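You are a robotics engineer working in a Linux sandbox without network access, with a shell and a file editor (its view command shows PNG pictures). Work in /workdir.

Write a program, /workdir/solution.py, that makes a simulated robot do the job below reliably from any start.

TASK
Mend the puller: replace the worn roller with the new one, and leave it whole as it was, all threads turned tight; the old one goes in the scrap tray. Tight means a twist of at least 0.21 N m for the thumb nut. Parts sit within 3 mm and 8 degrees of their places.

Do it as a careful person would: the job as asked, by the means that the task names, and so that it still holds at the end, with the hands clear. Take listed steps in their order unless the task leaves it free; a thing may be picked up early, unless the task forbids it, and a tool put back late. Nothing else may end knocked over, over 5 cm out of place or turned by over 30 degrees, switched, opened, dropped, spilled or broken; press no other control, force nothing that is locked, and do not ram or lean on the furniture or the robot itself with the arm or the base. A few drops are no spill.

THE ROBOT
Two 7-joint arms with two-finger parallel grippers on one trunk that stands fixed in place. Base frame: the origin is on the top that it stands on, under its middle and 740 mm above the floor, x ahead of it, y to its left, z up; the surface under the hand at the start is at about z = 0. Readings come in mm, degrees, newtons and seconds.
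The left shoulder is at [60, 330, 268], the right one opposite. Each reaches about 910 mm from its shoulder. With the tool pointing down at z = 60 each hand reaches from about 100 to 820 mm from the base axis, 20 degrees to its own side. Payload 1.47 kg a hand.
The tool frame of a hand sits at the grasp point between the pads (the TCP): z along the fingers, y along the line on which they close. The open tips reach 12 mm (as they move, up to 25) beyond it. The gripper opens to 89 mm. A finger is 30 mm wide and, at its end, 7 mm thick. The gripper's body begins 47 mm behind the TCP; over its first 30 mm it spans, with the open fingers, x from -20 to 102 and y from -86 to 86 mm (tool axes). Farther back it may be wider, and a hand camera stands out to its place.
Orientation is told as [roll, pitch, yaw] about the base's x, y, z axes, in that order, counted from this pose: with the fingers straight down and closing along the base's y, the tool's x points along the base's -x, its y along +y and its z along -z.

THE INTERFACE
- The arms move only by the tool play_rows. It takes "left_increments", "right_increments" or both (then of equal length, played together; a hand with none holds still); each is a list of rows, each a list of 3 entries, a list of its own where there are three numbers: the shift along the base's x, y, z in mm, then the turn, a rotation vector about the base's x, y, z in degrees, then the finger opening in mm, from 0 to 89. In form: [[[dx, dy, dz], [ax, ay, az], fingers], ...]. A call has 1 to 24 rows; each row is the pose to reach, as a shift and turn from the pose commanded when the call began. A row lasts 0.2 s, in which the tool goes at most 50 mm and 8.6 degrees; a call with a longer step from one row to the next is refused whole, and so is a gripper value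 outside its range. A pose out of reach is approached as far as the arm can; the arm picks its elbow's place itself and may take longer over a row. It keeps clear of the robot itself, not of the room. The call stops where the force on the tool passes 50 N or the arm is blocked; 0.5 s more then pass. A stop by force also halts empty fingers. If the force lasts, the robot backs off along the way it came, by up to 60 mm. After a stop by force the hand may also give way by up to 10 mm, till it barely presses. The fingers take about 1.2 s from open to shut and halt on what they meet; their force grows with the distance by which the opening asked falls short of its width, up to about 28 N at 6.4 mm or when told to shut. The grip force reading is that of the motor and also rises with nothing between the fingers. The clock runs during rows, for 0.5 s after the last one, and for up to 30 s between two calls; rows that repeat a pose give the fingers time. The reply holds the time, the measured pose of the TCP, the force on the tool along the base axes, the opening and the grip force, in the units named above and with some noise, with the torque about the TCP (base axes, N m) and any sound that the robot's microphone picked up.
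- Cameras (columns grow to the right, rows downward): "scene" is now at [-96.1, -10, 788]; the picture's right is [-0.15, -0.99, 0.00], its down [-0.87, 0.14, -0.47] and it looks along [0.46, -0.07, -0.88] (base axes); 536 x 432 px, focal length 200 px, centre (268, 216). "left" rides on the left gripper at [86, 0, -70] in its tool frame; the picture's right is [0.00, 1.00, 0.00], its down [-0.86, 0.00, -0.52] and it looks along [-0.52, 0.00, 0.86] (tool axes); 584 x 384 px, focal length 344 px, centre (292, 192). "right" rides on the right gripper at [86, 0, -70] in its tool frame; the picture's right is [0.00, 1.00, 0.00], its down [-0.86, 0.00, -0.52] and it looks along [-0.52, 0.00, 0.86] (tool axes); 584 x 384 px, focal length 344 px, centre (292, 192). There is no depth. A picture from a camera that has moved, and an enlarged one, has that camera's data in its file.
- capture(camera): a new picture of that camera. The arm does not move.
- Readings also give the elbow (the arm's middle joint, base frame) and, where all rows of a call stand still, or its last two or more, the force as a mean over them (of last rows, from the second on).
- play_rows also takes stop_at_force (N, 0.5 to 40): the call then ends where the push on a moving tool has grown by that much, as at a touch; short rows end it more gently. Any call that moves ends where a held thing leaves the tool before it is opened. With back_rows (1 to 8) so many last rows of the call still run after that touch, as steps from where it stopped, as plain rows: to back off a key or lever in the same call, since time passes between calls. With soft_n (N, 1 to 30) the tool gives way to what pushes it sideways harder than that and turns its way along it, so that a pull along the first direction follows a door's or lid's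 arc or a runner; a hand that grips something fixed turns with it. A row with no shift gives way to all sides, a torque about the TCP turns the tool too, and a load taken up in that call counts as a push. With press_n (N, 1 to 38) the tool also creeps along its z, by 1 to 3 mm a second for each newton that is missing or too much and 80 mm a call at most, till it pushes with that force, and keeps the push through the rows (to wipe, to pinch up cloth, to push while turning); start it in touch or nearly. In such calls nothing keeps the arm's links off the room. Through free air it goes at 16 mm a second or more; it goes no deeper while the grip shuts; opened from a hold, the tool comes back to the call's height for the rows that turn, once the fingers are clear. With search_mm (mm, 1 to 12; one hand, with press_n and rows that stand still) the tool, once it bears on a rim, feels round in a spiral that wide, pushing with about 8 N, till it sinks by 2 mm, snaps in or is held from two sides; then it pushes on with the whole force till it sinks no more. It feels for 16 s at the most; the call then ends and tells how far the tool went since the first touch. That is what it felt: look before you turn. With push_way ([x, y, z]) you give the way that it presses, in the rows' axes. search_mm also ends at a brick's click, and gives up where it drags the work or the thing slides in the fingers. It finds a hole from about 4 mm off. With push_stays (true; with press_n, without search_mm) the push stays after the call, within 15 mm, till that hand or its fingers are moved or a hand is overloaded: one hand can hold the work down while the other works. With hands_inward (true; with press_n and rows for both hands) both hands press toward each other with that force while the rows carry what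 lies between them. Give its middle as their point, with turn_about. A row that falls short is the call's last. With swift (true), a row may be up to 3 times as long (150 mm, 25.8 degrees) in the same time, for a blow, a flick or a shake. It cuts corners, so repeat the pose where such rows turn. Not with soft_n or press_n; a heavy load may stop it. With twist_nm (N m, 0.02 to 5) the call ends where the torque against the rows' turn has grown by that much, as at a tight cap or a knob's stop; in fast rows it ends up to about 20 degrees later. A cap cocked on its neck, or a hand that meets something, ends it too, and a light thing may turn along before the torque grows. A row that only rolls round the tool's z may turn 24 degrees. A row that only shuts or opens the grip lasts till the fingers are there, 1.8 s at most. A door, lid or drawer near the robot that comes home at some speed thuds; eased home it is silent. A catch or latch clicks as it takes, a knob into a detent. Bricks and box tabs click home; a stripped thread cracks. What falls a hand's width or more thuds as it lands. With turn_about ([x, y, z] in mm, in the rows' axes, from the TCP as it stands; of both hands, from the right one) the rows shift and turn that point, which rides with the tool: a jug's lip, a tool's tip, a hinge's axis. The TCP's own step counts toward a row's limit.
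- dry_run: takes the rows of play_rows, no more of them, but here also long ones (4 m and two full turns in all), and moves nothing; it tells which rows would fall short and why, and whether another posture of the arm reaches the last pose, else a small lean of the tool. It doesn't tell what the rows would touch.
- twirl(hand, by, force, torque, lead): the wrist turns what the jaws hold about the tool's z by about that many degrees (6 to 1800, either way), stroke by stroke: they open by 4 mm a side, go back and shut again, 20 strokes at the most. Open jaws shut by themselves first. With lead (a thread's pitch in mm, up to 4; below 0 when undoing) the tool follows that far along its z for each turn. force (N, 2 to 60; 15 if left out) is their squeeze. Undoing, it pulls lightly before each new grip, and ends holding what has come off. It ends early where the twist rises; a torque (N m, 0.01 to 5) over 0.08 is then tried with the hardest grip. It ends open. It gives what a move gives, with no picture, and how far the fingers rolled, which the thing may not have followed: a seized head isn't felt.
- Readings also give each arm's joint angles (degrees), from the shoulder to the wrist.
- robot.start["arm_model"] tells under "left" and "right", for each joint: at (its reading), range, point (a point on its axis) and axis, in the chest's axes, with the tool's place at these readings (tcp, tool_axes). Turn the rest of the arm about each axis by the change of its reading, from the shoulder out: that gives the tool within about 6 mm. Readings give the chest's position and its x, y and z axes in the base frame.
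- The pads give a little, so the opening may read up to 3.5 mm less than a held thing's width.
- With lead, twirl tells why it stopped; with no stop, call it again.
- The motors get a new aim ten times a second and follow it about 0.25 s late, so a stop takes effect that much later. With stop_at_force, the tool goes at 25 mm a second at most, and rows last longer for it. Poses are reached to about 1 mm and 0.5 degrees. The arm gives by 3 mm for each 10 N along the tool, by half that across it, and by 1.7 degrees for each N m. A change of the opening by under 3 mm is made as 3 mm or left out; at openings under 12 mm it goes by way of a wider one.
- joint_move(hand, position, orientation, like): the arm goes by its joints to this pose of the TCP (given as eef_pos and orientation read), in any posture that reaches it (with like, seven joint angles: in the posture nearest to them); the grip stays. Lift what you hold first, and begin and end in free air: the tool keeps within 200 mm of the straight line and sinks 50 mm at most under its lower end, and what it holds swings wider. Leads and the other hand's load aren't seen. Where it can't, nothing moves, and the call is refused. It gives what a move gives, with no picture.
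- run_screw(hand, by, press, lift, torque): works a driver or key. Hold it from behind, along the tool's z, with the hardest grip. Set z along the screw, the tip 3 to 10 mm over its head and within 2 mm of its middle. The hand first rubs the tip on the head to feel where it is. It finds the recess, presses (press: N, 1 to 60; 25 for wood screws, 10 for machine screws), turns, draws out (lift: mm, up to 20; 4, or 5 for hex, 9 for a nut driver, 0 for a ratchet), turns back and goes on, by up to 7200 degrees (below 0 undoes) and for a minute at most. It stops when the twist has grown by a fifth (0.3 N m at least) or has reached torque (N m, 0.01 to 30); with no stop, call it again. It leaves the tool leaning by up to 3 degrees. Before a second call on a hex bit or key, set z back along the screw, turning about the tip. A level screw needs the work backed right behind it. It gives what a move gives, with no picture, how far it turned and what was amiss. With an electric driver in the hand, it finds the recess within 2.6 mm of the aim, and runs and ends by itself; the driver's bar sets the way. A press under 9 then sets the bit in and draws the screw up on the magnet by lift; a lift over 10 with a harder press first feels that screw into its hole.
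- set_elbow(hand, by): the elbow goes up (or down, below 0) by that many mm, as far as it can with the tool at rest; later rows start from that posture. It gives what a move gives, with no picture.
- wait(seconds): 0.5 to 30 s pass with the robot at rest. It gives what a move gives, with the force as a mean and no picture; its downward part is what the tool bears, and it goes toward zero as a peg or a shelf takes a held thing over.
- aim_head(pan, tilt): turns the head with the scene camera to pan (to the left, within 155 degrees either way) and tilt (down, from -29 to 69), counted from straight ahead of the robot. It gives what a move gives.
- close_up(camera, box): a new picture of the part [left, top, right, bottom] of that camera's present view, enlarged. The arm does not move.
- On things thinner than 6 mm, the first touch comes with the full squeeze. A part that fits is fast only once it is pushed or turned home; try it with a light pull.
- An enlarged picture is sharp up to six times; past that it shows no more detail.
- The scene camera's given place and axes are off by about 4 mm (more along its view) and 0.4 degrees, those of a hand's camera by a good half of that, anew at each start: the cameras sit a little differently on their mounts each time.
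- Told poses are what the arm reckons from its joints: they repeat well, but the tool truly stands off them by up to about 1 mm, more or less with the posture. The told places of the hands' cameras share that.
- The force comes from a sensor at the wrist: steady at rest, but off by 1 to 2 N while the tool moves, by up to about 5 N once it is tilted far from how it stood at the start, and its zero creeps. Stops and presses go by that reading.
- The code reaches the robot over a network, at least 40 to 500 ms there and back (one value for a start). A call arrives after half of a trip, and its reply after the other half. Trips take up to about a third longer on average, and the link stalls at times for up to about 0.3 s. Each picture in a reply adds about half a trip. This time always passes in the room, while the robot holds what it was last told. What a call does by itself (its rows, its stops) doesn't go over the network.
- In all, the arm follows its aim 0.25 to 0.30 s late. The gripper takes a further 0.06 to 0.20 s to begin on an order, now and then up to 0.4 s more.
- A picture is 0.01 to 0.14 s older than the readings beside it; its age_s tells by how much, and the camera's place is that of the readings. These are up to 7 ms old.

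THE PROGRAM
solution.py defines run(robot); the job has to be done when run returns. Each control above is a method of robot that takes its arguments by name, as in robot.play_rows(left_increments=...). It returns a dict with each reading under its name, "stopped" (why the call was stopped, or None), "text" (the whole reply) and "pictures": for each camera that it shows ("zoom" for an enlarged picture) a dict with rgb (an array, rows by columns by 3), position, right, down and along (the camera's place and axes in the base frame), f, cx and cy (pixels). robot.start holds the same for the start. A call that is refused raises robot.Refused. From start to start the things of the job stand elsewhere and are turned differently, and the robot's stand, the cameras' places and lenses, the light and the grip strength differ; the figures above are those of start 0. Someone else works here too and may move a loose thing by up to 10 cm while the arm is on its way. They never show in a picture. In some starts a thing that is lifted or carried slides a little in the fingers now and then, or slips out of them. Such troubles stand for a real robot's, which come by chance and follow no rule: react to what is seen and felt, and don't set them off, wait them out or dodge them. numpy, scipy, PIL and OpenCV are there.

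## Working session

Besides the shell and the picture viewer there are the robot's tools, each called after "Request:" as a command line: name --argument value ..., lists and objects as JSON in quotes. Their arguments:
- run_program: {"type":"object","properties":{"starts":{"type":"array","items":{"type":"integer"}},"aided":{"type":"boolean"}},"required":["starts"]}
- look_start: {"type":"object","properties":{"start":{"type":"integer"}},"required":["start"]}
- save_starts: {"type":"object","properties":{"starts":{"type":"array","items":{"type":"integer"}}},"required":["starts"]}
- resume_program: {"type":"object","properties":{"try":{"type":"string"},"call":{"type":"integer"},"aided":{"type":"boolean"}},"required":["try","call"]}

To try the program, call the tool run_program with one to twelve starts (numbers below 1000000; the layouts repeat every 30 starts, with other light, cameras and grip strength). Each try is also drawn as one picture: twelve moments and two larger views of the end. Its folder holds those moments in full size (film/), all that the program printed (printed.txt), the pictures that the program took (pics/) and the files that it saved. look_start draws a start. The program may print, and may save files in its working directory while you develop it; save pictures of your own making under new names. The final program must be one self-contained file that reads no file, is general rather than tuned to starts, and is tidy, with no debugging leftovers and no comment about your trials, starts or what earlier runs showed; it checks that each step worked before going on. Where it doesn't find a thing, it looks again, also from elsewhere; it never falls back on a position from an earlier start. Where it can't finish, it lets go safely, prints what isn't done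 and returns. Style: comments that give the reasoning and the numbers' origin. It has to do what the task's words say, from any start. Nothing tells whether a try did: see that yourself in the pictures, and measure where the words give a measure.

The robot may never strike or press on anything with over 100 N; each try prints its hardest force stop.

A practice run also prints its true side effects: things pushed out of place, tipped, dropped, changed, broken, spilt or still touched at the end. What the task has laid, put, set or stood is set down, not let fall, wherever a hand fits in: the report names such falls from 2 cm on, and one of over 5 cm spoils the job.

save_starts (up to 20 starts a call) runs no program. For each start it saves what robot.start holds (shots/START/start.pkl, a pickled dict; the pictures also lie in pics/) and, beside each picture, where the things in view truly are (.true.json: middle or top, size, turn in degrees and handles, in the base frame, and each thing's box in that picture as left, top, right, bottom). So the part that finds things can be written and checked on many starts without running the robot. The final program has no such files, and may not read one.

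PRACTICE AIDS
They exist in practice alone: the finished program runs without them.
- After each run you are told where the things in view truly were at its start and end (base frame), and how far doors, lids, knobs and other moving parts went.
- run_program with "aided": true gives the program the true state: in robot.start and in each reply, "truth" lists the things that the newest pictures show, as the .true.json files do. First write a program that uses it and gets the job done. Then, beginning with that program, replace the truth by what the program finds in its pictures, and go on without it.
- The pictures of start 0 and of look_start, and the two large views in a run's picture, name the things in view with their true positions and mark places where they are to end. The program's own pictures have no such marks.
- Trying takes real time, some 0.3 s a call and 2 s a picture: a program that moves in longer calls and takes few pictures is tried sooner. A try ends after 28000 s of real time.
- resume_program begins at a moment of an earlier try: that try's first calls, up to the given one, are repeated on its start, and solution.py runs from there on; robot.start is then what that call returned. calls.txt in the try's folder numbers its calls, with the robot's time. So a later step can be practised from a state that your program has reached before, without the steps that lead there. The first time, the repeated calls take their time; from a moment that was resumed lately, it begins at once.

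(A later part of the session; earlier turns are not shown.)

```bash
cd /workdir && sed -n 1,420p src/f_job.py
```

```text
# ------------------------------------------------------------------------------ the job

TRIES = 6
STROKE, STROKE_FROM = 230.0, 65.0       # the wrist's sweep for a nut keeps 40 degrees off its stops
STROKE_RISE = PITCH * STROKE / 360
THREAD = 7.0                            # a nut rests this far over its seat where its thread starts
PIN_TOPS = {NUT: 108.0, BRIDGE: 108.0, ROLLER: 92.0}    # of the studs and the shaft
# The nuts need 0.21 N m. One that was turned to a reading of 0.3 holds 0.25, and the fingers
# slip from about 0.4 on; the second figure is for a weak grip.
TORQUES = (0.36, 0.36, 0.29, 0.29)
LEANS = (0, 15, -15, 30, -30, 45, -45)  # of the hand, for a part that lies awkwardly
# What to try where a part is held up: its holes have 1 mm of play, the roller's hexagon 7 degrees.
SHIFTS = [np.r_[point, 0, 0, 0] for radius in (1, 2) for point in arc(radius, count=6)[:, :3]]
TWISTS = [np.r_[0, 0, 0, 0, 0, sign * angle] for angle in range(5, 31, 5) for sign in (1, -1)]


@dataclass(eq=False)
class Part:
    name: str
    shape: Shape
    depth: float = 0        # of a grip's middle under the top face
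    seat: Pose = None       # its place in the puller's frame
    scrap: bool = False     # then it need not be stood up if it has fallen over
    lift: float = 0         # how far over its seat it was last seen on its pins
    pose: Pose = None       # where it was last seen loose; None in the puller or in a hand
    form: Shape = None      # how it rests there

    def grasp(self, pose, form, turn=0.0, lean=0.0):
        """The hand's pose and the grip, with the hand turned and leant by so much on the part.

        The tips go 12 mm past the grip's middle, or till 2 mm over what the part rests on; a
        leaning pad, 30 mm wide, takes the part nearer to its low corner.
        """
        turned = pose.spun(turn)
        width = np.ptp(spin(-turn).apply(form.body)[:, 1])
        depth = self.depth if form is self.shape else form.height / 2
        middle = Pose(pose.back(-depth).at, turned.turn * pitch(lean))
        sine, _, cosine = pitch(lean).apply(UP)
        aside = 10 * sine
        room = form.height - depth - 2 - abs(sine) * (15 - abs(aside))
        hand = middle * Pose.level(-aside, 0, TIPS - min(12, room / cosine))
        pose = form.turned_like(pose, turned)
        if isinstance(form, Heap):      # it is let go askew, which topples a bridge on its edge
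            pose = Pose(pose.at, turned.turn * Rotation.from_euler("x", 25, degrees=True)
                        * spin(pose.yaw - turned.yaw))
        elif form is not self.shape and not self.scrap and lean <= 0 \
                and abs(wrap(pose.yaw - turned.yaw)) < 1:
            # From over its top end, the hand can give it a quarter turn towards upright.
            forms = FORMS[self.shape]
            form = forms[forms.index(form) - 1]
            pose = Pose(middle.at, turned.turn * pitch(-90)).back(form.height / 2)
        return hand, Grip(self, form, hand.inverse() * pose, width)


class Job:
    def __init__(self, robot):
        self.robot = robot
        self.arms = [Arm(robot, "left"), Arm(robot, "right")]
        self.main = None            # the arm on the tray's side works at the puller
        self.puller = self.leaflet = None
        self.head_mount = np.zeros(6)
        self.kept_free = []         # pillars that keep a place for the bridge
        self.nuts = [Part("thumb nut", NUT, 8, Pose.level(x, 0, NUT_TOP - BRIDGE_TOP))
                     for x in (STUD_X, -STUD_X)]
        self.bridge = Part("bridge", BRIDGE, 5, ORIGIN)
        seat = Pose.level(SHAFT_X, 0, ROLLER_TOP - BRIDGE_TOP)
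        self.worn = Part("worn roller", ROLLER, 20, seat, scrap=True)
        self.new = Part("new roller", ROLLER, 20, seat)
        self.tray = Part("scrap tray", TRAY)
        self.parts = self.nuts + [self.bridge, self.worn, self.new, self.tray]

    # ---- finding things

    def overview(self):
        """The head camera's whole view and a close-up of the bench, with the arms out of it."""
        for arm in self.arms:
            arm.park(arm.parked or 0)
        self.robot.aim_head(pan=0, tilt=62)     # looks at the middle of the bench
        whole = View(self.robot.capture(camera="scene")["pictures"]["scene"], self.head_mount)
        return whole, enlarge(self.robot, "scene", whole, Pose.level(400, 0, 0), 430)

    def on_leaflet(self, at):
        """Whether a thing seen there would be only one of the leaflet's drawings."""
        if self.leaflet is None:
            return False
        along, behind, _ = self.leaflet.inverse().place(at)
        return behind > 10 and abs(along) < 210 + 0.25 * behind

    def others(self, part=None):
        """Form and pose of each other part whose place is known, loose or in the puller."""
        return [(other.form, other.pose) if other.pose else (other.shape, self.puller * other.seat)
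                for other in self.parts
                if other is not part and (other.pose or other.seat and self.puller)]

    def could_be(self, part):
        """A test that tells this part from those that look like it."""
        twins = [pose.back(-form.height / 2).at for form, pose in self.others(part)
                 if form.colour == part.shape.colour and form is not TRAY]

        def accept(view, form, pose):
            middle = pose.back(-form.height / 2).at
            if self.on_leaflet(pose.at) or any(view.apart(middle, twin) < 18 for twin in twins):
                return False
            roller = pose * form.upright
            if part.shape is ROLLER and gap(roller.inverse().place(view.eye), ORIGIN.at) > 60:
                return (redness(view, roller, 30) < 0.5) == (part is self.worn)  # the black band
            return True
        return accept

    def sightings(self, shape, top, known=()):
        """A camera, its view and a place there that has the part's colour: first from the head,
        then from the hands, which go over the bench for what the head cannot see."""
        def sifted(places):
            return [near for k, near in enumerate(places) if not self.on_leaflet(near.at)
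                    and all(gap(near.at, earlier.at) > 20 for earlier in places[:k])][:6]

        whole, bench = self.overview()
        for near in sifted(patches(bench, shape, top, known) + patches(whole, shape, top, known)):
            yield "scene", whole, near
        for y, x in itertools.product((-80, 80, -240, 240, -400, 400), (200, 340, 480)):
            arm = self.arms[0 if y > 100 else 1]
            if self.visit(arm, arm.hand_at(np.array([x, y, PARKED]), 180)):
                view = arm.view()
                for near in sifted(patches(view, shape, top, known)):
                    yield arm.side, view, near

    def find(self, name, shape, top, accept=lambda *_: True):
        """The pose of something that stands upright, from one close-up of it."""
        for camera, view, near in self.sightings(shape, top):
            close = enlarge(self.robot, camera, view, near, shape.radius + 60)
            found = recognise(close, [shape], near, 45, accept)
            if found:
                return found[1]
        raise Failure(f"the {name} is not to be found")

    def locate(self, part):
        part.form = part.shape
        part.pose = self.find(part.name, part.shape, part.shape.height, self.could_be(part))

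    def search(self, part):
        """Finds a part that may have fallen or rolled, and how it rests: where it last was, at any
        patch of its colour that no known thing makes, or in the tray, whose yellow hides a nut."""
        # The worn roller's orange can pass for red or brass. The places are good to 10 mm.
        known = [pose.place(form.body + 10 * np.sign(form.body - form.body.mean(0)))
                 for form, pose in self.others(part)
                 if part.shape is not BRIDGE and form.colour in (part.shape.colour, "red")]
        patched = (near for _, _, near in self.sightings(part.shape, part.shape.height, known))
        for near in filter(None, itertools.chain([part.pose], patched, [self.tray.pose])):
            found = self.examine(part, near.at_height(part.shape.height), known)
            if found:
                part.form, part.pose = found
                return
        raise Failure(f"the {part.name} is not to be found")

    def examine(self, part, near, known):
        """The form and pose on which two views of the place agree; else a heap there, or None."""
        views, accept = self.views_round(near), self.could_be(part)
        finds = [recognise(view, FORMS[part.shape], near, 90, accept) for view in views]
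        for (form, a), (other, b) in itertools.combinations(filter(None, finds), 2):
            if form is other and form.agrees(a, b):
                return form, Pose((a.at + b.at) / 2, a.turn)
        return carve(views, part.shape, near, known)

    def views_round(self, near):
        """Close-ups of a place from up to three sides; the camera stands 170 mm out from it."""
        views = []
        arms = sorted(self.arms,
                      key=lambda arm: gap(arm.shoulder, near.at) - 300 * (arm is self.main))
        for arm, wrist in itertools.product(arms, (60, 180, 300, 240, 120)):
            hand = arm.hand_at(near.at_height(HOVER + 60).at, wrist) * Pose.level(-85, 0, 0)
            if len(views) < 3 and all(abs(wrap(hand.yaw - view.hand.yaw)) > 45 for view in views) \
                    and self.visit(arm, hand):
                views.append(enlarge(self.robot, arm.side, arm.view(), near, 110))
        return views

    def look(self, arm, part):
        """Finds a loose part anew from above, as someone may have shifted it by 100 mm; tells
        whether it is seen, and rests as it was thought to."""
        view, near = arm.view(), part.pose.at_height(part.shape.height)
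        found = recognise(view, FORMS[part.shape], near, 130, self.could_be(part))
        if found is None or found[0] is not part.form:
            return False
        pose = found[1]
        if part.form is ROLLER:         # the bore's corners need more pixels
            close = enlarge(self.robot, arm.side, view, pose, 30)
            pose = fit([close], ROLLER.top, pose, STANDING)[0]
        part.pose = part.form.turned_like(pose, part.pose)
        return True

    def look_close(self, arm, part):
        """Measures a loose part from just over it; tells whether it is still there. If it is
        partly hidden, its colour has to do for that."""
        view, form = arm.view(), part.form
        if not isinstance(form, Heap):
            found = recognise(view, [form], part.pose, 10,
                              lambda view, form, pose: form.agrees(pose, part.pose))
            if found:
                part.pose = form.turned_like(found[1], part.pose)
                return True
        return view.share(form, part.pose) > 0.15

    def height_on_pins(self, view, part):
        """How far the part stands over its seat in the puller; None if it is not there."""
        seat = self.puller * part.seat
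        pose = fit_height(view, part.shape, seat, range(0, 25, 4), ON_PINS)
        if pose is None:
            return None
        part.pose, part.lift = None, max(pose.at[2] - seat.at[2], 0)
        return part.lift

    def inspect(self, part):
        """Looks down at the part's seat, and tells its height there as above."""
        arm = self.main
        self.travel(arm, arm.along((self.puller * part.seat).at_height(HOVER)))
        return self.height_on_pins(arm.view(), part)

    def survey(self):
        """Finds everything roughly from the head, then the puller exactly from the hand."""
        whole, bench = self.overview()
        self.leaflet = find_leaflet(bench)
        self.puller = rough = self.find("puller", PULLER, BRIDGE_TOP)
        self.locate(self.tray)
        self.locate(self.new)
        self.main = min(self.arms, key=lambda arm: gap(arm.shoulder, self.tray.pose.at))
        self.calibrate(self.main)
        # The head camera is up to 12 mm off at the bench; the puller tells by how much.
        error = self.puller.at - rough.at
        self.head_mount[:3] += whole.axes @ error
        for pose in (self.leaflet, self.tray.pose, self.new.pose):
            if pose:
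                pose.at = pose.at + error
        # The bridge needs the most room, so its place is chosen before the nuts take theirs.
        _, grip = self.bridge.grasp(ORIGIN, BRIDGE)
        self.kept_free = BRIDGE.pillars(self.free_places(self.main, grip)[0] * grip.held)

    def calibrate(self, arm):
        """Fits the puller and the camera's mount together, from three sides.

        The mount's error turns with the hand and the puller does not, which tells them apart.
        The puller's x is made to point at the worn roller, the red one of the two.
        """
        middle = arm.along(self.puller.at_height(HOVER + 10))
        views, poses = [], []
        for turn in (-90, 0, 90):
            if self.visit(arm, middle.spun(turn)):
                views.append(arm.view())
                pose = propose(views[-1], PULLER, self.puller, 30, 1)[0]
                poses.append(fit(views[-1:], PULLER, pose, STANDING)[0])
        if len(views) > 1:
            guess = Pose((poses[0].at + poses[-1].at) / 2, poses[0].turn)
            puller, mount, quality = fit(views, PULLER, guess, STANDING, MOUNT_ERROR,
                                         (6, 5, 4, 3, 2, 1.2, 0.8, 0.8))
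        if len(views) < 2 or quality < 0.8:
            raise Failure("the puller cannot be measured")
        arm.mount = mount
        self.puller = max((puller, puller.spun(180)), key=lambda end: sum(
            redness(view, end * self.worn.seat, depth) for view in views for depth in (5, 50)))

    # ---- room for the hand

    def use(self, arm):
        self.arms[arm is self.arms[0]].park(100)
        if arm.parked:
            arm.park(0)
        return arm

    def pillars(self, but=None):
        """What stands on the bench, as upright cylinders (x, y, radius, top)."""
        rows = [(0, 0, 70, 130)] + [(*arm.shoulder[:2], 70, 130) for arm in self.arms]
        # Along the puller: base plate and tabs, posts, knurled roller, gear and shaft.
        fixed = [(x, 44 if abs(x) < 90 else 18, 15) for x in range(-112, 113, 16)]
        fixed += [(x, 10, PIN_TOPS[NUT]) for x in (-STUD_X, STUD_X)]
        fixed += [(-SHAFT_X, 24, ROLLER_TOP), (SHAFT_X, 24, 24)]
        fixed += [(x, 8, PIN_TOPS[ROLLER]) for x in (-SHAFT_X, SHAFT_X)]
        if self.puller:
            rows += [(*self.puller.place([x, 0, 0])[:2], radius, top) for x, radius, top in fixed]
        if self.leaflet:    # 420 wide, 265 high, leaning back by 1 in 2; a brush can topple it
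            rows += [(*self.leaflet.place([x, z / 2, 0])[:2], 25, z + 30)
                     for x in range(-210, 211, 30) for z in range(0, 265, 43)]
        for form, pose in self.others(but):
            rows += form.pillars(pose)
        return np.array(rows, float)

    def way(self, arm, goal):
        """Up, across and down to the goal; no higher than the hand and its load need to pass."""
        points, load = hand_points(self.use(arm).opening), arm.load
        if load:
            points = np.vstack([points, load.held.place(load.form.body)])
        pillars = self.pillars(load and load.part)
        for z in np.arange(goal.at[2], max(PARKED, goal.at[2]) + 40, 20):
            start, end = arm.aim.at_height(max(arm.aim.at[2], z)), goal.at_height(z)
            if all(clearance(pose.place(points), pillars) > 0 for pose in arm.route(start, end)):
                break
        return [start] * bool(z > arm.aim.at[2] + 2) + [end] * bool(z > goal.at[2]) + [goal]

    def travel(self, arm, goal):
        arm.go(*self.way(arm, goal))

    def visit(self, arm, goal):
        """Takes the empty hand there if it has room and reach, and tells whether it has."""
        if clearance(goal.place(hand_points(arm.opening)), self.pillars()) < 0:
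            return False
        way = self.way(arm, goal)
        if not arm.reaches(way):
            return False
        arm.go(*way)
        return True

    def free_places(self, arm, grip):
        """Poses of the hand that set its load on open bench near the puller, the best first."""
        pillars, points = self.pillars(grip.part), hand_points(grip.opening)
        if self.bridge.pose is None and grip.part is not self.bridge and self.kept_free:
            pillars = np.vstack([pillars, self.kept_free])
        # The hand cannot lie flatter than 65 degrees; the part settles the rest by itself.
        rest = Pose(grip.form.height * UP, pitch(min(0, 65 - grip.held.tilt)))
        hand = rest * grip.held.inverse()
        gripper = hand.place(points[points[:, 2] < 200])
        lowest = np.vstack([gripper, rest.place(grip.form.body)])[:, 2].min()
        hand, footprint = hand.raised(-lowest), grip.form.body * [1, 1, 0]
        places = []
        for x, y in itertools.product(range(100, 500, 20), range(-480, 481, 20)):
            at = np.array([x, y, 0.0])
            # Within easy reach, out of the tray, and not so far back that the leaflet is between.
            if all(gap(at, other.shoulder) > 250 for other in self.arms) \
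                    and all(gap(at, user.shoulder) < 640 for user in (arm, self.main)) \
                    and gap(at, self.puller.at) < 330 and gap(at, self.tray.pose.at) > 80 \
                    and not (self.leaflet and self.leaflet.inverse().place(at)[1] > -60):
                for wrist in range(90, 271, 18):
                    foot = arm.hand_at(at, wrist)
                    strain = max(abs(wrist - 180), abs(wrap(wrist + hand.yaw - 180)))
                    berth = clearance(foot.place(footprint), pillars)
                    if berth > 8 and strain < 140:
                        score = min(berth, 40) - gap(at, self.puller.at) / 15 - strain / 20
                        places.append((score, foot * hand))
        places = [(score + min(2 * room, room / 2, 10), hand)
                  for score, hand in sorted(places, key=lambda place: -place[0])[:500]
                  for room in [clearance(hand.place(points), pillars)]]
        if not places:
            raise Failure(f"there is no room for the {grip.part.name}")
        return [hand for _, hand in sorted(places, key=lambda place: -place[0])]

    def is_final(self, arm, grip):
        """Whether this grip can take the part straight to where it belongs."""
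        return arm is self.main and grip.held.tilt < 1 \
            and (grip.form is grip.part.shape or grip.part.scrap)

    # ---- picking up and putting down

    def approach(self, part, failed):
        """Brings a hand over a loose part for the best grip; gives the arm, turn and lean."""
        pillars, options = self.pillars(part), []
        for choice in itertools.product(self.arms, part.form.grip_turns, LEANS):
            arm, turn, lean = choice
            hand, grip = part.grasp(part.pose, part.form, turn, lean)
            room = clearance(hand.place(hand_points(grip.opening)), pillars)
            strain = abs(arm.wrist(hand) - 180)
            # The pillars are drawn generously, and a touch only stops the hand.
            if strain < 160 and grip.width < 75 and room > -30:
                score = min(3 * room, room, 15) - strain / 30 - grip.held.tilt / 5 \
                    - abs(lean) / 30 - grip.width / 10 - 20 * failed.count(choice) \
                    + 15 * (arm is self.main) + 15 * self.is_final(arm, grip) \
                    + 30 * (grip.form is not part.form) \
                    + 5 * (part is self.bridge and turn == 0)       # the way round that it was
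                options.append((score, choice, hand))
        for _, choice, hand in sorted(options, key=lambda option: -option[0]):
            arm = choice[0]
            way = self.way(arm, above(hand))
            if arm.reaches(way + [hand]):
                arm.go(*way)
                return choice
        raise Failure(f"the {part.name} lies where no hand gets at it")

    def take(self, part, arm, turn, lean, doubtful):
        """Goes down on a loose part, with a last look 50 mm short; tells whether it is gripped."""
        hand, grip = part.grasp(part.pose, part.form, turn, lean)
        arm.fingers(grip.opening)
        if arm.sink(hand.back(50), way=-hand.axis) > 2 or not self.look_close(arm, part):
            return False
        hand, grip = part.grasp(part.pose, part.form, turn, lean)
        arm.go(hand.back(50))
        short = arm.sink(hand, 5, way=-hand.axis)
        if 3 <= short < 16 and doubtful:    # it may lie on something, like the base plate
            arm.go(arm.aim.back(4))
            short = 0
        return short < 3 and arm.grip(grip)

    def pick(self, part):
        """Grips a loose part and gives the arm that holds it."""
        failed = []
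        if not self.look(self.approach(part, failed)[0], part):
            self.search(part)
        for _ in range(2 * TRIES):
            choice = self.approach(part, failed)
            arm = choice[0]
            if self.take(part, *choice, len(failed) > 1 or isinstance(part.form, Heap)):
                part.pose = None
                return arm
            failed.append(choice)
            arm.go(above(arm.aim))
            self.search(part)
        raise Failure(f"the {part.name} cannot be picked up")

    def set_down(self, arm, hand):
        """Lowers the load till it rests, and lets go; not if something holds it up early.

        A load may have slid down in the fingers, and a heap's underside is only guessed.
        """
        grip = arm.load
        doubt = 35 if isinstance(grip.form, Heap) else 0
        if arm.sink(hand, 12, 5 + doubt) > 15 + doubt:
            return False
        pose = arm.pose * grip.held
        grip.part.form = grip.form
        grip.part.pose = Pose.level(*pose.at[:2], grip.form.height, pose.yaw)
        arm.let_go()
        return True

    def put_down(self, arm):
```

```bash
cd /workdir && sed -n '421,$p' src/f_job.py; cat build.sh; ls dev runs | head -150
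```

```text
        """Sets the load on a free place of the bench, if may be one that it gets to low down."""
        places, tried = self.free_places(arm, arm.load), []
        for detour, hand in itertools.product((25, PARKED), places[:150]):
            if all(gap(hand.at, other.at) > 30 or abs(wrap(hand.yaw - other.yaw)) > 30
                   for other in tried):
                way = self.way(arm, hand.raised(CLEAR))
                if way[0].at[2] < max(hand.at[2] + CLEAR, arm.aim.at[2]) + detour:
                    tried.append(hand)
                    if arm.reaches(way + [hand]):
                        arm.go(*way)
                        if self.set_down(arm, hand):
                            return
        raise Failure(f"there is no room to put the {arm.load.part.name} down")

    def fetch(self, part):
        """Gets the part into a final grip, by way of a free place on the bench where need be."""
        for _ in range(TRIES):
            arm = self.pick(part) if part.pose else self.lift_off(part)
            if self.is_final(arm, arm.load):
                return arm
            self.put_down(arm)
        raise Failure(f"the {part.name} cannot be got into a good grip")

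    # ---- taking apart

    def reach_down(self, part, yaw):
        """Brings the open fingers round a part in the puller, and gives the grip."""
        arm = self.main
        place = Pose.level(*(self.puller * part.seat).at, yaw).raised(part.lift)
        hand, grip = part.grasp(place, part.shape)
        self.travel(arm, hand.at_height(HOVER))
        arm.fingers(grip.opening)
        arm.go(hand.raised(45))
        if arm.sink(hand, 5) > 2.5:
            raise Failure(f"the fingers do not get round the {part.name}")
        return grip

    def regrip(self, nut, wrist, height):
        """Lets the nut go, swings the hand back and grips again, height over the nut's seat."""
        arm = self.main
        hand, grip = nut.grasp(arm.hand_at((self.puller * nut.seat).at + height * UP, wrist), NUT)
        arm.fingers(grip.width + 10)
        if abs(wrist - arm.wrist(arm.aim)) > 3:
            arm.roll(wrist - arm.wrist(arm.aim), hand.at[2] - arm.aim.at[2])
        if np.linalg.norm(arm.aim.at - hand.at) > 0.3 or arm.aim.tilt > 0.3:
            arm.go(hand)
        if not arm.grip(grip):
            raise Dropped(nut)

    def unscrew(self, nut):
        """Turns the nut off in strokes, the hand rising with the thread, till a pull frees it."""
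        arm = self.main
        self.reach_down(nut, arm.hand_at((self.puller * nut.seat).at, STROKE_FROM).yaw)
        height = min(nut.lift, THREAD)
        for stroke in range(25):    # 10 strokes do if the fingers never slip
            self.regrip(nut, STROKE_FROM, height)
            if stroke or height < THREAD - 1:   # one that has fallen back on needs only the pull
                arm.roll(STROKE, STROKE_RISE)
                if abs(arm.read("moment")[2]) < 0.1:    # else it is still fast and they slipped
                    height = min(height + STROKE_RISE, THREAD + 0.5)
            if height > THREAD - 1:
                before = arm.read("contact_force")[2]
                arm.play([np.r_[2.5 * UP, 0, 0, 0]])    # against the thread that makes 8 N
                if before - arm.read("contact_force")[2] < 3:
                    return self.draw_off(arm)
        raise Failure("a thumb nut does not come off")

    def draw_off(self, arm):
        """Draws the load up till it is clear of its pins, giving way to them."""
        clear = CLEAR + arm.load.form.height - arm.load.held.at[2]
        for _ in range(TRIES):
            if not arm.feel((clear - arm.aim.at[2]) * UP):
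                return arm
            arm.give_way()
        raise Failure(f"the {arm.load.part.name} sticks")

    def lift_off(self, part):
        if part.shape is NUT:
            return self.unscrew(part)
        if not self.main.grip(self.reach_down(part, self.main.along(self.puller).yaw)):
            raise Dropped(part)
        return self.draw_off(self.main)

    def take_off(self, part):
        """Takes a part out of the puller; one that has slipped and leans on it is moved away."""
        if part.pose is None:
            self.put_down(self.lift_off(part))
        elif isinstance(part.form, Heap):
            self.put_down(self.pick(part))
        if part is self.bridge:
            self.kept_free = []

    def in_tray(self, part):
        middle = part.pose.back(-part.form.height / 2).at
        return np.all(np.abs(self.tray.pose.inverse().place(middle)[:2]) < TRAY.body[0, :2])

    def see_tray(self, arm):
        """Hovers over the tray's middle, wherever someone may have pushed it."""
        for _ in range(TRIES):
            hand = arm.along(self.tray.pose.at_height(HOVER))
            self.travel(arm, hand)
            if not self.look(arm, self.tray):
                self.locate(self.tray)
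            elif gap(self.tray.pose.at, hand.at) < 12:
                return
        raise Failure("the scrap tray cannot be reached")

    def scrap(self, worn):
        """Sets the worn roller in the tray, and sees that the tray is still round it."""
        for _ in range(TRIES):
            try:
                arm = self.fetch(worn)
            except Failure:
                if worn.pose and self.in_tray(worn):    # it has slipped in, out of the fingers' way
                    return
                raise
            self.see_tray(arm)
            floor = arm.aim.at_height(TRAY_FLOOR + arm.load.form.height - arm.load.held.at[2])
            if not self.set_down(arm, floor):
                self.put_down(arm)
            self.see_tray(arm)
            if self.in_tray(worn):
                return
        raise Failure("the worn roller cannot be set in the tray")

    # ---- putting together

    def in_hand(self, arm):
        """Measures anew how the load sits in the fingers; gives its pose, or None if not seen."""
        view, grip = arm.view(), arm.load
        guess = view.hand * grip.held
        if grip.form is not BRIDGE:
            view = enlarge(self.robot, arm.side, view, guess.raised(-3), grip.form.radius + 10)
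        pose = fit_height(view, grip.form, guess, range(-12, 13, 3), IN_FINGERS)
        if pose:
            pose = grip.form.turned_like(pose, guess)
            grip.held = view.hand.inverse() * pose
        return pose

    def offer(self, part):
        """Fetches a part and lines it up over its pins; gives the hand's pose for its seat."""
        over = PIN_TOPS[part.shape] + 14 - ((self.puller * part.seat).at[2] - part.shape.height)
        for _ in range(TRIES):
            arm = self.fetch(part)
            easy = (arm.hand_at((self.puller * part.seat).at, STROKE_FROM + STROKE)
                    if part.shape is NUT else arm.along(self.puller))
            seat = part.shape.turned_like(self.puller * part.seat, easy)
            hand = seat * arm.load.held.inverse()
            self.travel(arm, hand.at_height(CLEAR + part.shape.height - arm.load.held.at[2]))
            arm.sink(hand.raised(over))
            for _ in range(3):
                pose = self.in_hand(arm)
                if pose is None:
                    break
                miss = seat.at - pose.at
                turn = wrap(seat.yaw - pose.yaw) if part.shape.symmetry else 0
                hand = Pose.level(*(arm.aim.at + miss), arm.aim.yaw + turn)
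                if gap(miss, ORIGIN.at) < 1.2:          # a third of that is this landing's scatter
                    return Pose(hand.at - 0.3 * miss * [1, 1, 0], hand.turn)
                arm.go(hand.raised(over))
            self.put_down(arm)          # it has tilted in the fingers: grip it afresh
            self.search(part)
        raise Failure(f"the {part.name} keeps sliding in the fingers")

    def lower(self, seated, height, nudges, slow, beyond=0.0, force=TOUCH):
        """Lowers the load over its pins, to that height above the hand's pose for its seat.

        Where it is held up, and has not just slid in the fingers, it is lifted and nudged.
        """
        arm, goal = self.main, seated.raised(height)
        arm.go(goal.at_height(arm.aim.at[2]))
        for nudge in nudges:
            if arm.sink(goal, slow, beyond, force=force) < 2:
                return
            seen = self.height_on_pins(arm.view(), arm.load.part)
            if seen is not None and seen < height + 1.5:
                return
            arm.go(arm.aim.raised(3), goal.nudged(nudge).at_height(arm.aim.at[2] + 3))
        self.draw_off(arm)
        raise Failure(f"the {arm.load.part.name} does not go down")

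    def check_seated(self, part):
        height = self.inspect(part)
        if height is None:
            self.search(part)
        if height is None or height > 2:
            raise Failure(f"the {part.name} is not in its seat")

    def fit_roller(self, roller):
        hand = self.offer(roller)
        self.lower(hand, 55, SHIFTS, 15)                # over the shaft's tip
        self.lower(hand, 10, TWISTS, 18, force=FIRM)    # onto the hexagon, its lowest 20 mm
        self.main.sink(hand, 10, 3, force=FIRM)
        self.main.let_go()
        self.check_seated(roller)

    def fit_bridge(self, bridge):
        self.lower(self.offer(bridge), 0, SHIFTS, 30, 3)
        self.main.let_go()
        self.check_seated(bridge)

    def screw_on(self, nut):
        arm, height = self.main, THREAD
        self.lower(self.offer(nut), THREAD, SHIFTS, 15, 3)
        for _ in range(25):
            stopped = arm.roll(-STROKE, -STROKE_RISE, twist_nm=0.1)
            height = max(height - STROKE_RISE, 0)
            if stopped:
                seen = self.height_on_pins(arm.view(), nut)
                if seen is not None and seen < 1:
                    self.tighten(arm, nut)
                    return self.check_seated(nut)
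            self.regrip(nut, STROKE_FROM + STROKE, height)
        raise Failure("a thumb nut does not screw down")

    def tighten(self, arm, nut):
        for torque in TORQUES:
            self.regrip(nut, 240, 0)
            arm.reply = self.robot.twirl(hand=arm.side, by=90, force=28, torque=torque, lead=PITCH)
            arm.aim, arm.opening = arm.pose, float(arm.read("grip_width"))
            if "rose to the torque" in arm.reply["text"]:
                return arm.let_go()
        raise Failure("a thumb nut does not get tight")

    # ---- the whole

    def empty_hands(self):
        """Lets go of what is held: in place if it is on its pins, else on the bench."""
        for arm in self.arms:
            if arm.load:
                part, pose = arm.load.part, arm.pose * arm.load.held
                if gap(pose.at, (self.puller * part.seat).at) < 4 \
                        and pose.at[2] - part.shape.height < PIN_TOPS[part.shape] - 4:
                    arm.let_go()
                    self.inspect(part)
                else:
                    self.put_down(arm)
            arm.fingers(arm.opening or 64)
            arm.rise()

    def attempt(self, step, *parts):
        """Does a step, and begins it again from the state that a mishap has left."""
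        failures, lost, failed = 0, None, False
        for _ in range(2 * TRIES):
            try:
                self.empty_hands()
                for arm in self.arms if failed else ():
                    arm.park()          # that gives it its usual posture back
                if lost and self.inspect(lost) is None:     # else it has dropped onto its pins
                    self.search(lost)
                lost, failed = None, False
                return step(*parts)
            except Dropped as dropped:
                lost, = dropped.args
            except (Failure, self.robot.Refused):
                failures, failed = failures + 1, True
                if failures == 3:
                    raise
        raise Failure("things keep slipping out of the fingers")

    def steps(self):
        first, second = self.nuts
        return [("find the parts", self.survey),
                ("take the first nut off", self.take_off, first),
                ("take the second nut off", self.take_off, second),
                ("take the bridge off", self.take_off, self.bridge),
                ("put the worn roller in the tray", self.scrap, self.worn),
                ("fit the new roller", self.fit_roller, self.new),
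                ("fit the bridge", self.fit_bridge, self.bridge),
                ("screw the first nut tight", self.screw_on, first),
                ("screw the second nut tight", self.screw_on, second)]


def run(robot):
    job = Job(robot)
    steps = job.steps()
    try:
        while steps:
            job.attempt(*steps[0][1:])
            steps.pop(0)
        print("The puller is mended.")
    except (Failure, robot.Refused) as trouble:
        print(f"Stopped, as {trouble}. Not done: " + "; ".join(step[0] for step in steps))
    for wind_up in [job.empty_hands] + [arm.park for arm in job.arms]:
        try:
            wind_up()
        except (Failure, Dropped, robot.Refused) as trouble:
            print(f"The hands are not clear: {trouble}")
#!/bin/bash
cd /workdir
cat src/[a-z]_*.py > solution.py
[ "$1" != final ] && cat dev/harness.py >> solution.py
[ -n "$2" ] && cat $2 >> solution.py
python -c "import ast;ast.parse(open('solution.py').read())" && wc -l solution.py
python dev/lint.py
dev:
ev.py
exp_fk.py
exp_nut.py
harness.py
inject.py
io_.py
lg.sh
lint.py
m1.py
mounts.pkl
plan.py
reg.py
t1.py
t10.py
t11.py
t2.py
t3.py
t4.py
t5.py
t6.py
t7.py
t8.py
t9.py
v.py

runs:
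003_start0
004_start0
005_start0
006_start0
007_start0
008_start0
009_start0
010_start0
011_start0
012_start0
013_start1
013_start10
013_start12
013_start16
013_start2
013_start21
013_start22
013_start25
013_start27
013_start29
013_start3
013_start7
014_start0
014_start12
014_start16
014_start2
014_start25
014_start3
015_start0
015_start12
015_start2
015_start3
016_start0
016_start1
016_start12
016_start16
016_start2
016_start3
017_start3
018_start3
019_start1
019_start16
019_start17
019_start3
019_start4
019_start5
019_start6
019_start7
020_start15
020_start16
020_start17
020_start18
020_start6
020_start7
020_start8
020_start9
021_start11
021_start13
021_start14
021_start19
021_start20
021_start23
021_start24
021_start26
021_start28
021_start6
022_start11
022_start13
022_start14
022_start19
022_start20
022_start23
022_start24
022_start26
022_start28
022_start6
023_start31
023_start32
023_start33
023_start34
025_start11
025_start13
025_start19
025_start24
025_start26
025_start28
025_start3
025_start32
025_start34
025_start6
026_start6
```

```bash
cd /workdir && cat src/d_vision.py
```

```text
# ------------------------------------------------------------------------------ seeing

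# Hue from and to (degrees) and least saturation; the bench's saturation stays under 0.25.
COLOURS = {"blue": (195, 235, 0.40), "brass": (32, 66, 0.40), "red": (-15, 24, 0.33)}
# How far a fit may leave its guess (standard deviations of shift and turn); 0 holds it fixed.
STANDING = np.array([20, 20, 0, 0, 0, 20.0])
IN_FINGERS = np.array([3, 1, 5, 0, 0, 10.0])
ON_PINS = np.array([0.3, 0.3, 5, 0, 0, 10.0])
SEEN = 0.7      # share of the outline met: 0.8 or more by a true part, under 0.6 by other things
BENCH = np.array([[-100, -600], [780, 600]])            # the corners of what the arms reach
MOUNT_ERROR = np.array([3, 3, 3, 0.3, 0.3, 0.3])        # as told for the hand cameras
# A hand camera's told place and axes in the hand's frame.
CAMERA = Pose(np.array([-86, 0, 70.4]), Rotation.from_euler("xz", [148.85, 90], degrees=True))


class View:
    """A picture and its camera; mount corrects the camera by a shift and turn in its own axes."""

    def __init__(self, picture, mount=np.zeros(6)):
        self.picture, self.mount = picture, mount
        self.rgb = np.ascontiguousarray(picture["rgb"], np.uint8)
        axes = np.array([picture[key] for key in ("right", "down", "along")], float)
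        self.eye = np.array(picture["position"], float) + mount[:3] @ axes
        self.axes = Rotation.from_rotvec(mount[3:], degrees=True).as_matrix() @ axes
        self.f = picture["f"]
        self.centre = np.array([picture["cx"], picture["cy"]]) - 0.5    # pixel middles are whole
        self.size = np.array(self.rgb.shape[1::-1])

    @property
    def hand(self):
        """The pose of the hand that carries this camera. Unlike the arm's reading, which strays
        by up to 1.5 mm with the posture, it is rigid with the picture."""
        axes = np.array([self.picture[key] for key in ("right", "down", "along")], float)
        told = Pose(np.array(self.picture["position"], float), Rotation.from_matrix(axes.T))
        return told * CAMERA.inverse()

    def project(self, points):
        local = (np.asarray(points, float) - self.eye) @ self.axes.T
        return local[..., :2] / np.maximum(local[..., 2:], 1.0) * self.f + self.centre

    def at_height(self, pixel, z):
        ray = np.append((np.asarray(pixel) - self.centre) / self.f, 1.0) @ self.axes
        return self.eye + ray * (z - self.eye[2]) / min(ray[2], -1e-3)

    def scale(self, points):
        """Pixels to the millimetre at these points."""
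        return self.f / np.maximum((points - self.eye) @ self.axes[2], 1.0)

    def shows(self, pixels):
        return np.all((pixels > 2) & (pixels < self.size - 3), axis=-1)

    def sample(self, pixels, blur=0.7):
        image = cv2.GaussianBlur(self.rgb.astype(np.float32), (0, 0), blur)
        return cv2.remap(image, pixels.astype(np.float32), None, cv2.INTER_LINEAR,
                         borderMode=cv2.BORDER_REPLICATE)

    def mask(self, colour, known=()):
        """The pixels of that colour, but for those of known things, given by points round each."""
        low, high, saturation = COLOURS[colour]
        h, s, v = cv2.split(cv2.cvtColor(self.rgb.astype(np.float32) / 255, cv2.COLOR_RGB2HSV))
        mask = ((h - low) % 360 < high - low) & (s > saturation) & (v > 0.13)
        for points in known:
            mask &= ~self.cover(points)
        return mask

    def cover(self, points):
        """The pixels inside the hull of these points."""
        inside = np.zeros(self.rgb.shape[:2], np.uint8)
        pixels = np.clip(self.project(points), -5000, 5000).astype(np.int32)
        return cv2.fillConvexPoly(inside, cv2.convexHull(pixels), 1) > 0

    def share(self, shape, pose, margin=0):
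        """How much of the part's silhouette has its colour, less how much of the margin has."""
        mask, inside = self.mask(shape.colour), self.cover(pose.place(shape.body))
        side = 2 * int(margin * self.scale(pose.at)) + 1
        around = (cv2.dilate(inside.astype(np.uint8), np.ones((side, side))) > 0) & ~inside
        return (mask[inside].sum() - 2 * mask[around].sum()) / max(inside.sum(), 1)

    def hits(self, mask, points):
        """Whether each point is seen within the mask."""
        pixels = self.project(points)
        u, v = np.clip(np.round(pixels).astype(int), 0, self.size - 1).T
        return mask[v, u] & self.shows(pixels)

    def apart(self, a, b):
        """How far apart two points seem, in mm at the first."""
        return np.linalg.norm(self.project(a) - self.project(b)) / self.scale(a)


def find_edges(view, outline, pose, reach):
    """Looks across each edge sample, up to reach mm, for the picture's nearest strong edge.

    Gives the edges' pixels, the directions of search and whether an edge was found.
    """
    points = pose.place(outline[:, :3])
    pixels = view.project(points)
    along = view.project(points + 0.1 * pose.turn.apply(outline[:, 3:])) - pixels
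    along /= np.linalg.norm(along, axis=1, keepdims=True) + 1e-9
    across = along[:, ::-1] * [1, -1]
    span = np.maximum(reach * view.scale(points), 2.0)
    ticks = np.linspace(-1, 1, 41)
    path = pixels[:, None] + (span[:, None] * ticks)[..., None] * across[:, None]
    blur = max(0.7, np.median(span) / 12)
    profile = view.sample(path, blur)
    slope = np.linalg.norm(profile[:, 2:] - profile[:, :-2], axis=2) * 10 / span[:, None]
    peak = (slope[:, 1:-1] >= slope[:, :-2]) & (slope[:, 1:-1] > slope[:, 2:])
    # The root keeps a faint edge in the right place ahead of a strong one farther off.
    best = np.argmax(peak * np.sqrt(slope[:, 1:-1]) * np.exp(-1.5 * ticks[2:-2] ** 2), axis=1)
    rows = np.arange(len(best))
    before, top, after = (slope[rows, best + k] for k in range(3))
    between = np.clip(0.5 * (after - before) / np.maximum(2 * top - before - after, 1e-6), -1, 1)
    offset = span * (ticks[best + 2] + between / 20)
    pixels += offset[:, None] * across
    # An edge of something else runs askew, so the picture changes along the outline as well.
    ends = view.sample(pixels[:, None] + [[-0.5], [0.5]] * along[:, None], blur)
    askew = np.linalg.norm(ends[:, 1] - ends[:, 0], axis=1) > 0.5 * top
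    found = peak[rows, best] & (top > 3.0) & ~askew         # grain gives slopes up to 2
    return pixels, across, found & view.shows(pixels)


def fit(views, shape, guess, freedom, mount_freedom=np.zeros(6), reaches=(3, 2, 1.2, 0.8, 0.8)):
    """Moves the part (and, if let, the camera's mount) till its outline lies on the edges seen.

    Gives the pose, the mount and the share of the outline in view that met an edge.
    """
    sigma = np.r_[freedom, mount_freedom]
    free = np.flatnonzero(sigma)
    state = np.zeros(12)

    def scene(state):
        return (guess * ORIGIN.nudged(state[:6]),
                [View(view.picture, view.mount + state[6:]) for view in views])

    def misfit(state):
        pose, moved = scene(state)
        return np.concatenate([
            ((view.project(pose.place(outline[:, :3])) - pixels) * across).sum(1)
            for view, outline, (pixels, across, _) in zip(moved, outlines, edges)])

    for reach in reaches:
        pose, moved = scene(state)
        outlines = [shape.outline(pose.inverse().place(view.eye)) for view in moved]
        edges = [find_edges(view, outline, pose, reach) for view, outline in zip(moved, outlines)]
        found = np.concatenate([edge[2] for edge in edges])
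        slack = np.concatenate([
            np.maximum(0.25 * reach * view.scale(pose.place(outline[:, :3])), 0.5)
            for view, outline in zip(moved, outlines)])
        for _ in range(3):
            miss = misfit(state) / slack
            slopes = np.stack([(misfit(state + 0.01 * np.eye(12)[k]) / slack - miss) / 0.01
                               for k in free], 1)
            weight = found / (1 + miss ** 2) ** 2       # stray edges count for little
            normal = (slopes.T * weight) @ slopes + np.diag(sigma[free] ** -2.0)
            state[free] -= np.linalg.solve(normal, slopes.T @ (weight * miss)
                                           + state[free] / sigma[free] ** 2)
    pose, moved = scene(state)
    shown = np.concatenate([view.shows(edge[0]) for view, edge in zip(moved, edges)])
    met = found & (np.abs(misfit(state)) < 2 * slack)
    # A part that is mostly out of the picture must not pass on the rest.
    return pose, moved[0].mount, met.sum() / max(shown.sum(), 0.6 * len(shown))


def fit_height(view, shape, guess, rises, freedom):
    """The pose of a part that may be higher than guessed by any of the rises; None if not seen."""
    fits = [fit([view], shape.top, guess.raised(rise), freedom) for rise in rises]
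    pose, _, quality = max(fits, key=lambda result: result[2])
    return pose if quality > SEEN else None


def propose(view, shape, near, reach, count=6):
    """Likely poses of a part whose face lies in the plane of near, within reach of it.

    The picture is redrawn square-on to that plane, where the outline has one size throughout.
    There the directions of its edges are matched, which glare and colour cast leave alone, and
    with less weight the colour inside it.
    """
    step = max(shape.radius / 50, reach / 150, 0.7)
    eye = near.inverse().place(view.eye)
    yaws = np.arange(0, shape.symmetry or 1, np.degrees(2.5 * step / shape.radius))
    outlines = []
    for yaw in yaws:
        outline = shape.outline(spin(-yaw).apply(eye))
        # Edges off the plane are drawn where the camera sees them against it.
        starts, ends = (spin(yaw).apply(outline[:, :3] + k * outline[:, 3:]) - eye
                        for k in (0, 0.1))
        starts, ends = (eye[:2] - p[:, :2] * eye[2] / p[:, 2:] for p in (starts, ends))
        along = (ends - starts) @ [1, 1j]
        wanted = -along ** 2 / np.abs(along) / np.abs(along).sum()  # each counts by its length
        outlines.append((np.round(starts / step).astype(np.int32), wanted))
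    rim = max(np.abs(cells).max() for cells, _ in outlines) + 2
    half = int(reach / step) + rim
    x, y = np.meshgrid(*[np.arange(-half, half + 1) * step] * 2)
    points = near.place(np.c_[x.ravel(), y.ravel(), np.zeros(x.size)])
    pixels = view.project(points).reshape(*x.shape, 2)
    coloured = view.hits(view.mask(shape.colour), points).reshape(x.shape).astype(np.float32)
    weight = np.maximum(cv2.dilate(coloured, np.ones((7, 7))), 0.4)     # its own edges count most
    image = view.sample(pixels, max(0.7, 0.5 * step * view.scale(near.at)))
    slope = (cv2.Sobel(image, -1, 1, 0) + 1j * cv2.Sobel(image, -1, 0, 1)) / 8
    doubled = (slope ** 2).sum(2)       # the doubled angle is the same for both signs of an edge
    doubled *= weight * view.shows(pixels) / (np.abs(doubled) + 6.0 ** 2)
    features = np.dstack([doubled.real, doubled.imag, coloured]).astype(np.float32)
    features = cv2.GaussianBlur(features, (0, 0), 0.8)
    scores = []
    for cells, wanted in outlines:
        template = np.zeros((2 * rim + 1, 2 * rim + 1, 3), np.float32)
        cv2.fillConvexPoly(template, cv2.convexHull(cells + rim), (0, 0, 1))
        template[..., 2] -= template[..., 2].mean()     # a wide patch of it counts for nothing
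        template *= 0.3 / template.clip(0).sum()
        np.add.at(template[..., :2], (cells[:, 1] + rim, cells[:, 0] + rim),
                  np.c_[wanted.real, wanted.imag])
        scores.append(cv2.matchTemplate(features, template, cv2.TM_CCORR))
    scores, poses = np.array(scores), []
    for _ in range(count):
        k, v, u = np.unravel_index(np.argmax(scores), scores.shape)
        poses.append(near * Pose.level(*(np.array([u, v]) - (half - rim)) * step, 0, yaws[k]))
        for other in np.flatnonzero(np.abs(wrap(yaws - yaws[k], shape.symmetry or 1)) <= 30):
            cv2.circle(scores[other], (int(u), int(v)), int(10 / step) + 1, -1, -1)
    return poses


def recognise(view, forms, near, reach, accept):
    """The part's form and pose, or None; near is a pose of the first form.

    Glare can bleach a top face, and knurls blur the outline of a nut on its side, so edges and
    colour make up for each other. A nut's forms share many edges; the true one meets most.
    """
    found = []
    for form in forms:
        for guess in propose(view, form, near.raised(form.height - forms[0].height), reach):
            if not form.lies or view.share(form, guess) > 0.2:
                pose, _, quality = fit([view], form, guess, STANDING)
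                colour = view.share(form, pose, 5)
                if quality + 0.3 * max(colour, 0) > 0.83 and accept(view, form, pose):
                    met = (quality - 0.5) * len(form.outline(pose.inverse().place(view.eye)))
                    found.append((met / 50 + colour, (form, pose)))
                    break
    return max(found, key=lambda entry: entry[0])[1] if found else None


def carve(views, shape, near, known):
    """The heap near there that has the part's colour from all sides, and its pose; or None."""
    points = np.mgrid[-120:121:3, -120:121:3, 2:150:3].reshape(3, -1).T + near.at * [1, 1, 0]
    votes = 0
    for view in views:
        side = int(7 * view.scale(near.at)) | 1             # fills in bores and glints
        mask = cv2.morphologyEx(view.mask(shape.colour, known).astype(np.uint8), cv2.MORPH_CLOSE,
                                np.ones((side, side))) > 0
        votes = votes + view.hits(mask, points)
    for needed in range(len(views), 1, -1):                 # the puller may hide it from one side
        cloud = points[votes >= needed]
        if len(cloud) * 3 ** 3 > 4000:                      # half a nut's volume
            cloud = cloud[np.linalg.norm(cloud - np.median(cloud, 0), axis=1) < shape.radius + 20]
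            if len(cloud) * 3 ** 3 > 4000:
                middle = cloud.mean(0)
                x, y = np.linalg.eigh(np.cov(cloud[:, :2].T))[1][:, 1]      # its long way
                pose = Pose.level(*middle, np.degrees(np.arctan2(y, x)))
                body = pose.inverse().place(cloud[::len(cloud) // 200 + 1])
                half = -body[:, 2].min()
                return Heap(shape.colour, None, body - half * UP, 180), pose.raised(half)
    return None


def patches(view, shape, top, known):
    """Places on the bench that show the part's colour, the likeliest in size first."""
    mask = view.mask(shape.colour, known).astype(np.uint8)
    _, _, stats, middles = cv2.connectedComponentsWithStats(cv2.dilate(mask, np.ones((3, 3))))
    found = []
    for area, middle in zip(stats[1:, cv2.CC_STAT_AREA], middles[1:]):
        at = view.at_height(middle, top - shape.height / 2)
        if area > 12 and BENCH[0, 0] < at[0] < BENCH[1, 0] and abs(at[1]) < BENCH[1, 1]:
            pose = Pose.level(at[0], at[1], top)
            ratio = area / max(view.cover(pose.place(shape.body)).sum(), 1)
            if 0.12 < ratio < 5:
                found.append((abs(np.log(ratio)), pose))
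    return [pose for _, pose in sorted(found, key=lambda entry: entry[0])]


def redness(view, roller, depth):
    """How much is red of the roller's side that faces the camera, this far under its top."""
    eye = roller.inverse().place(view.eye)
    facing = np.degrees(np.arctan2(eye[1], eye[0]))
    side = roller.place(arc(22, -depth, start=facing - 50, sweep=100)[:, :3])
    return view.hits(view.mask("red"), side).mean()


def find_leaflet(view):
    """The middle of the leaflet's foot, with y pointing behind it; None if there is none.

    Paper is warmer in tint than the bench. Drawn onto the bench's plane, the leaflet's patch
    has the foot as its nearest long side.
    """
    step = 3.0
    x, y = np.meshgrid(np.arange(0, 900, step), np.arange(-600, 600, step))
    image = view.sample(view.project(np.dstack([x, y, 0 * x]))) + 1
    bench = np.median(image[(x > 100) & (x < 450) & (np.abs(y) < 350)], 0)
    r, g, b = np.moveaxis(image / bench, 2, 0)
    paper = (r > 1.07 * g) & (g > 0.95) & (np.abs(b / g - 1) < 0.18)
    _, labels, stats, middles = cv2.connectedComponentsWithStats(paper.astype(np.uint8))
    area = stats[:, cv2.CC_STAT_AREA] * step ** 2 * (middles[:, 0] * step > 400)    # not an arm
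    area[0] = 0
    if area.max() < 150 ** 2:
        return None
    inside = labels == np.argmax(area)
    hull = cv2.convexHull(np.c_[x[inside], y[inside]].astype(np.float32))
    corners = cv2.approxPolyDP(hull, 12, True)[:, 0]
    sides = [(a, b) for a, b in zip(corners, np.roll(corners, -1, 0)) if gap(a, b) > 150]
    a, b = sorted(min(sides, key=lambda side: side[0][0] + side[1][0]), key=lambda p: -p[1])
    return Pose.level(*(a + b) / 2, 0, np.degrees(np.arctan2(*(b - a)[::-1])))
```

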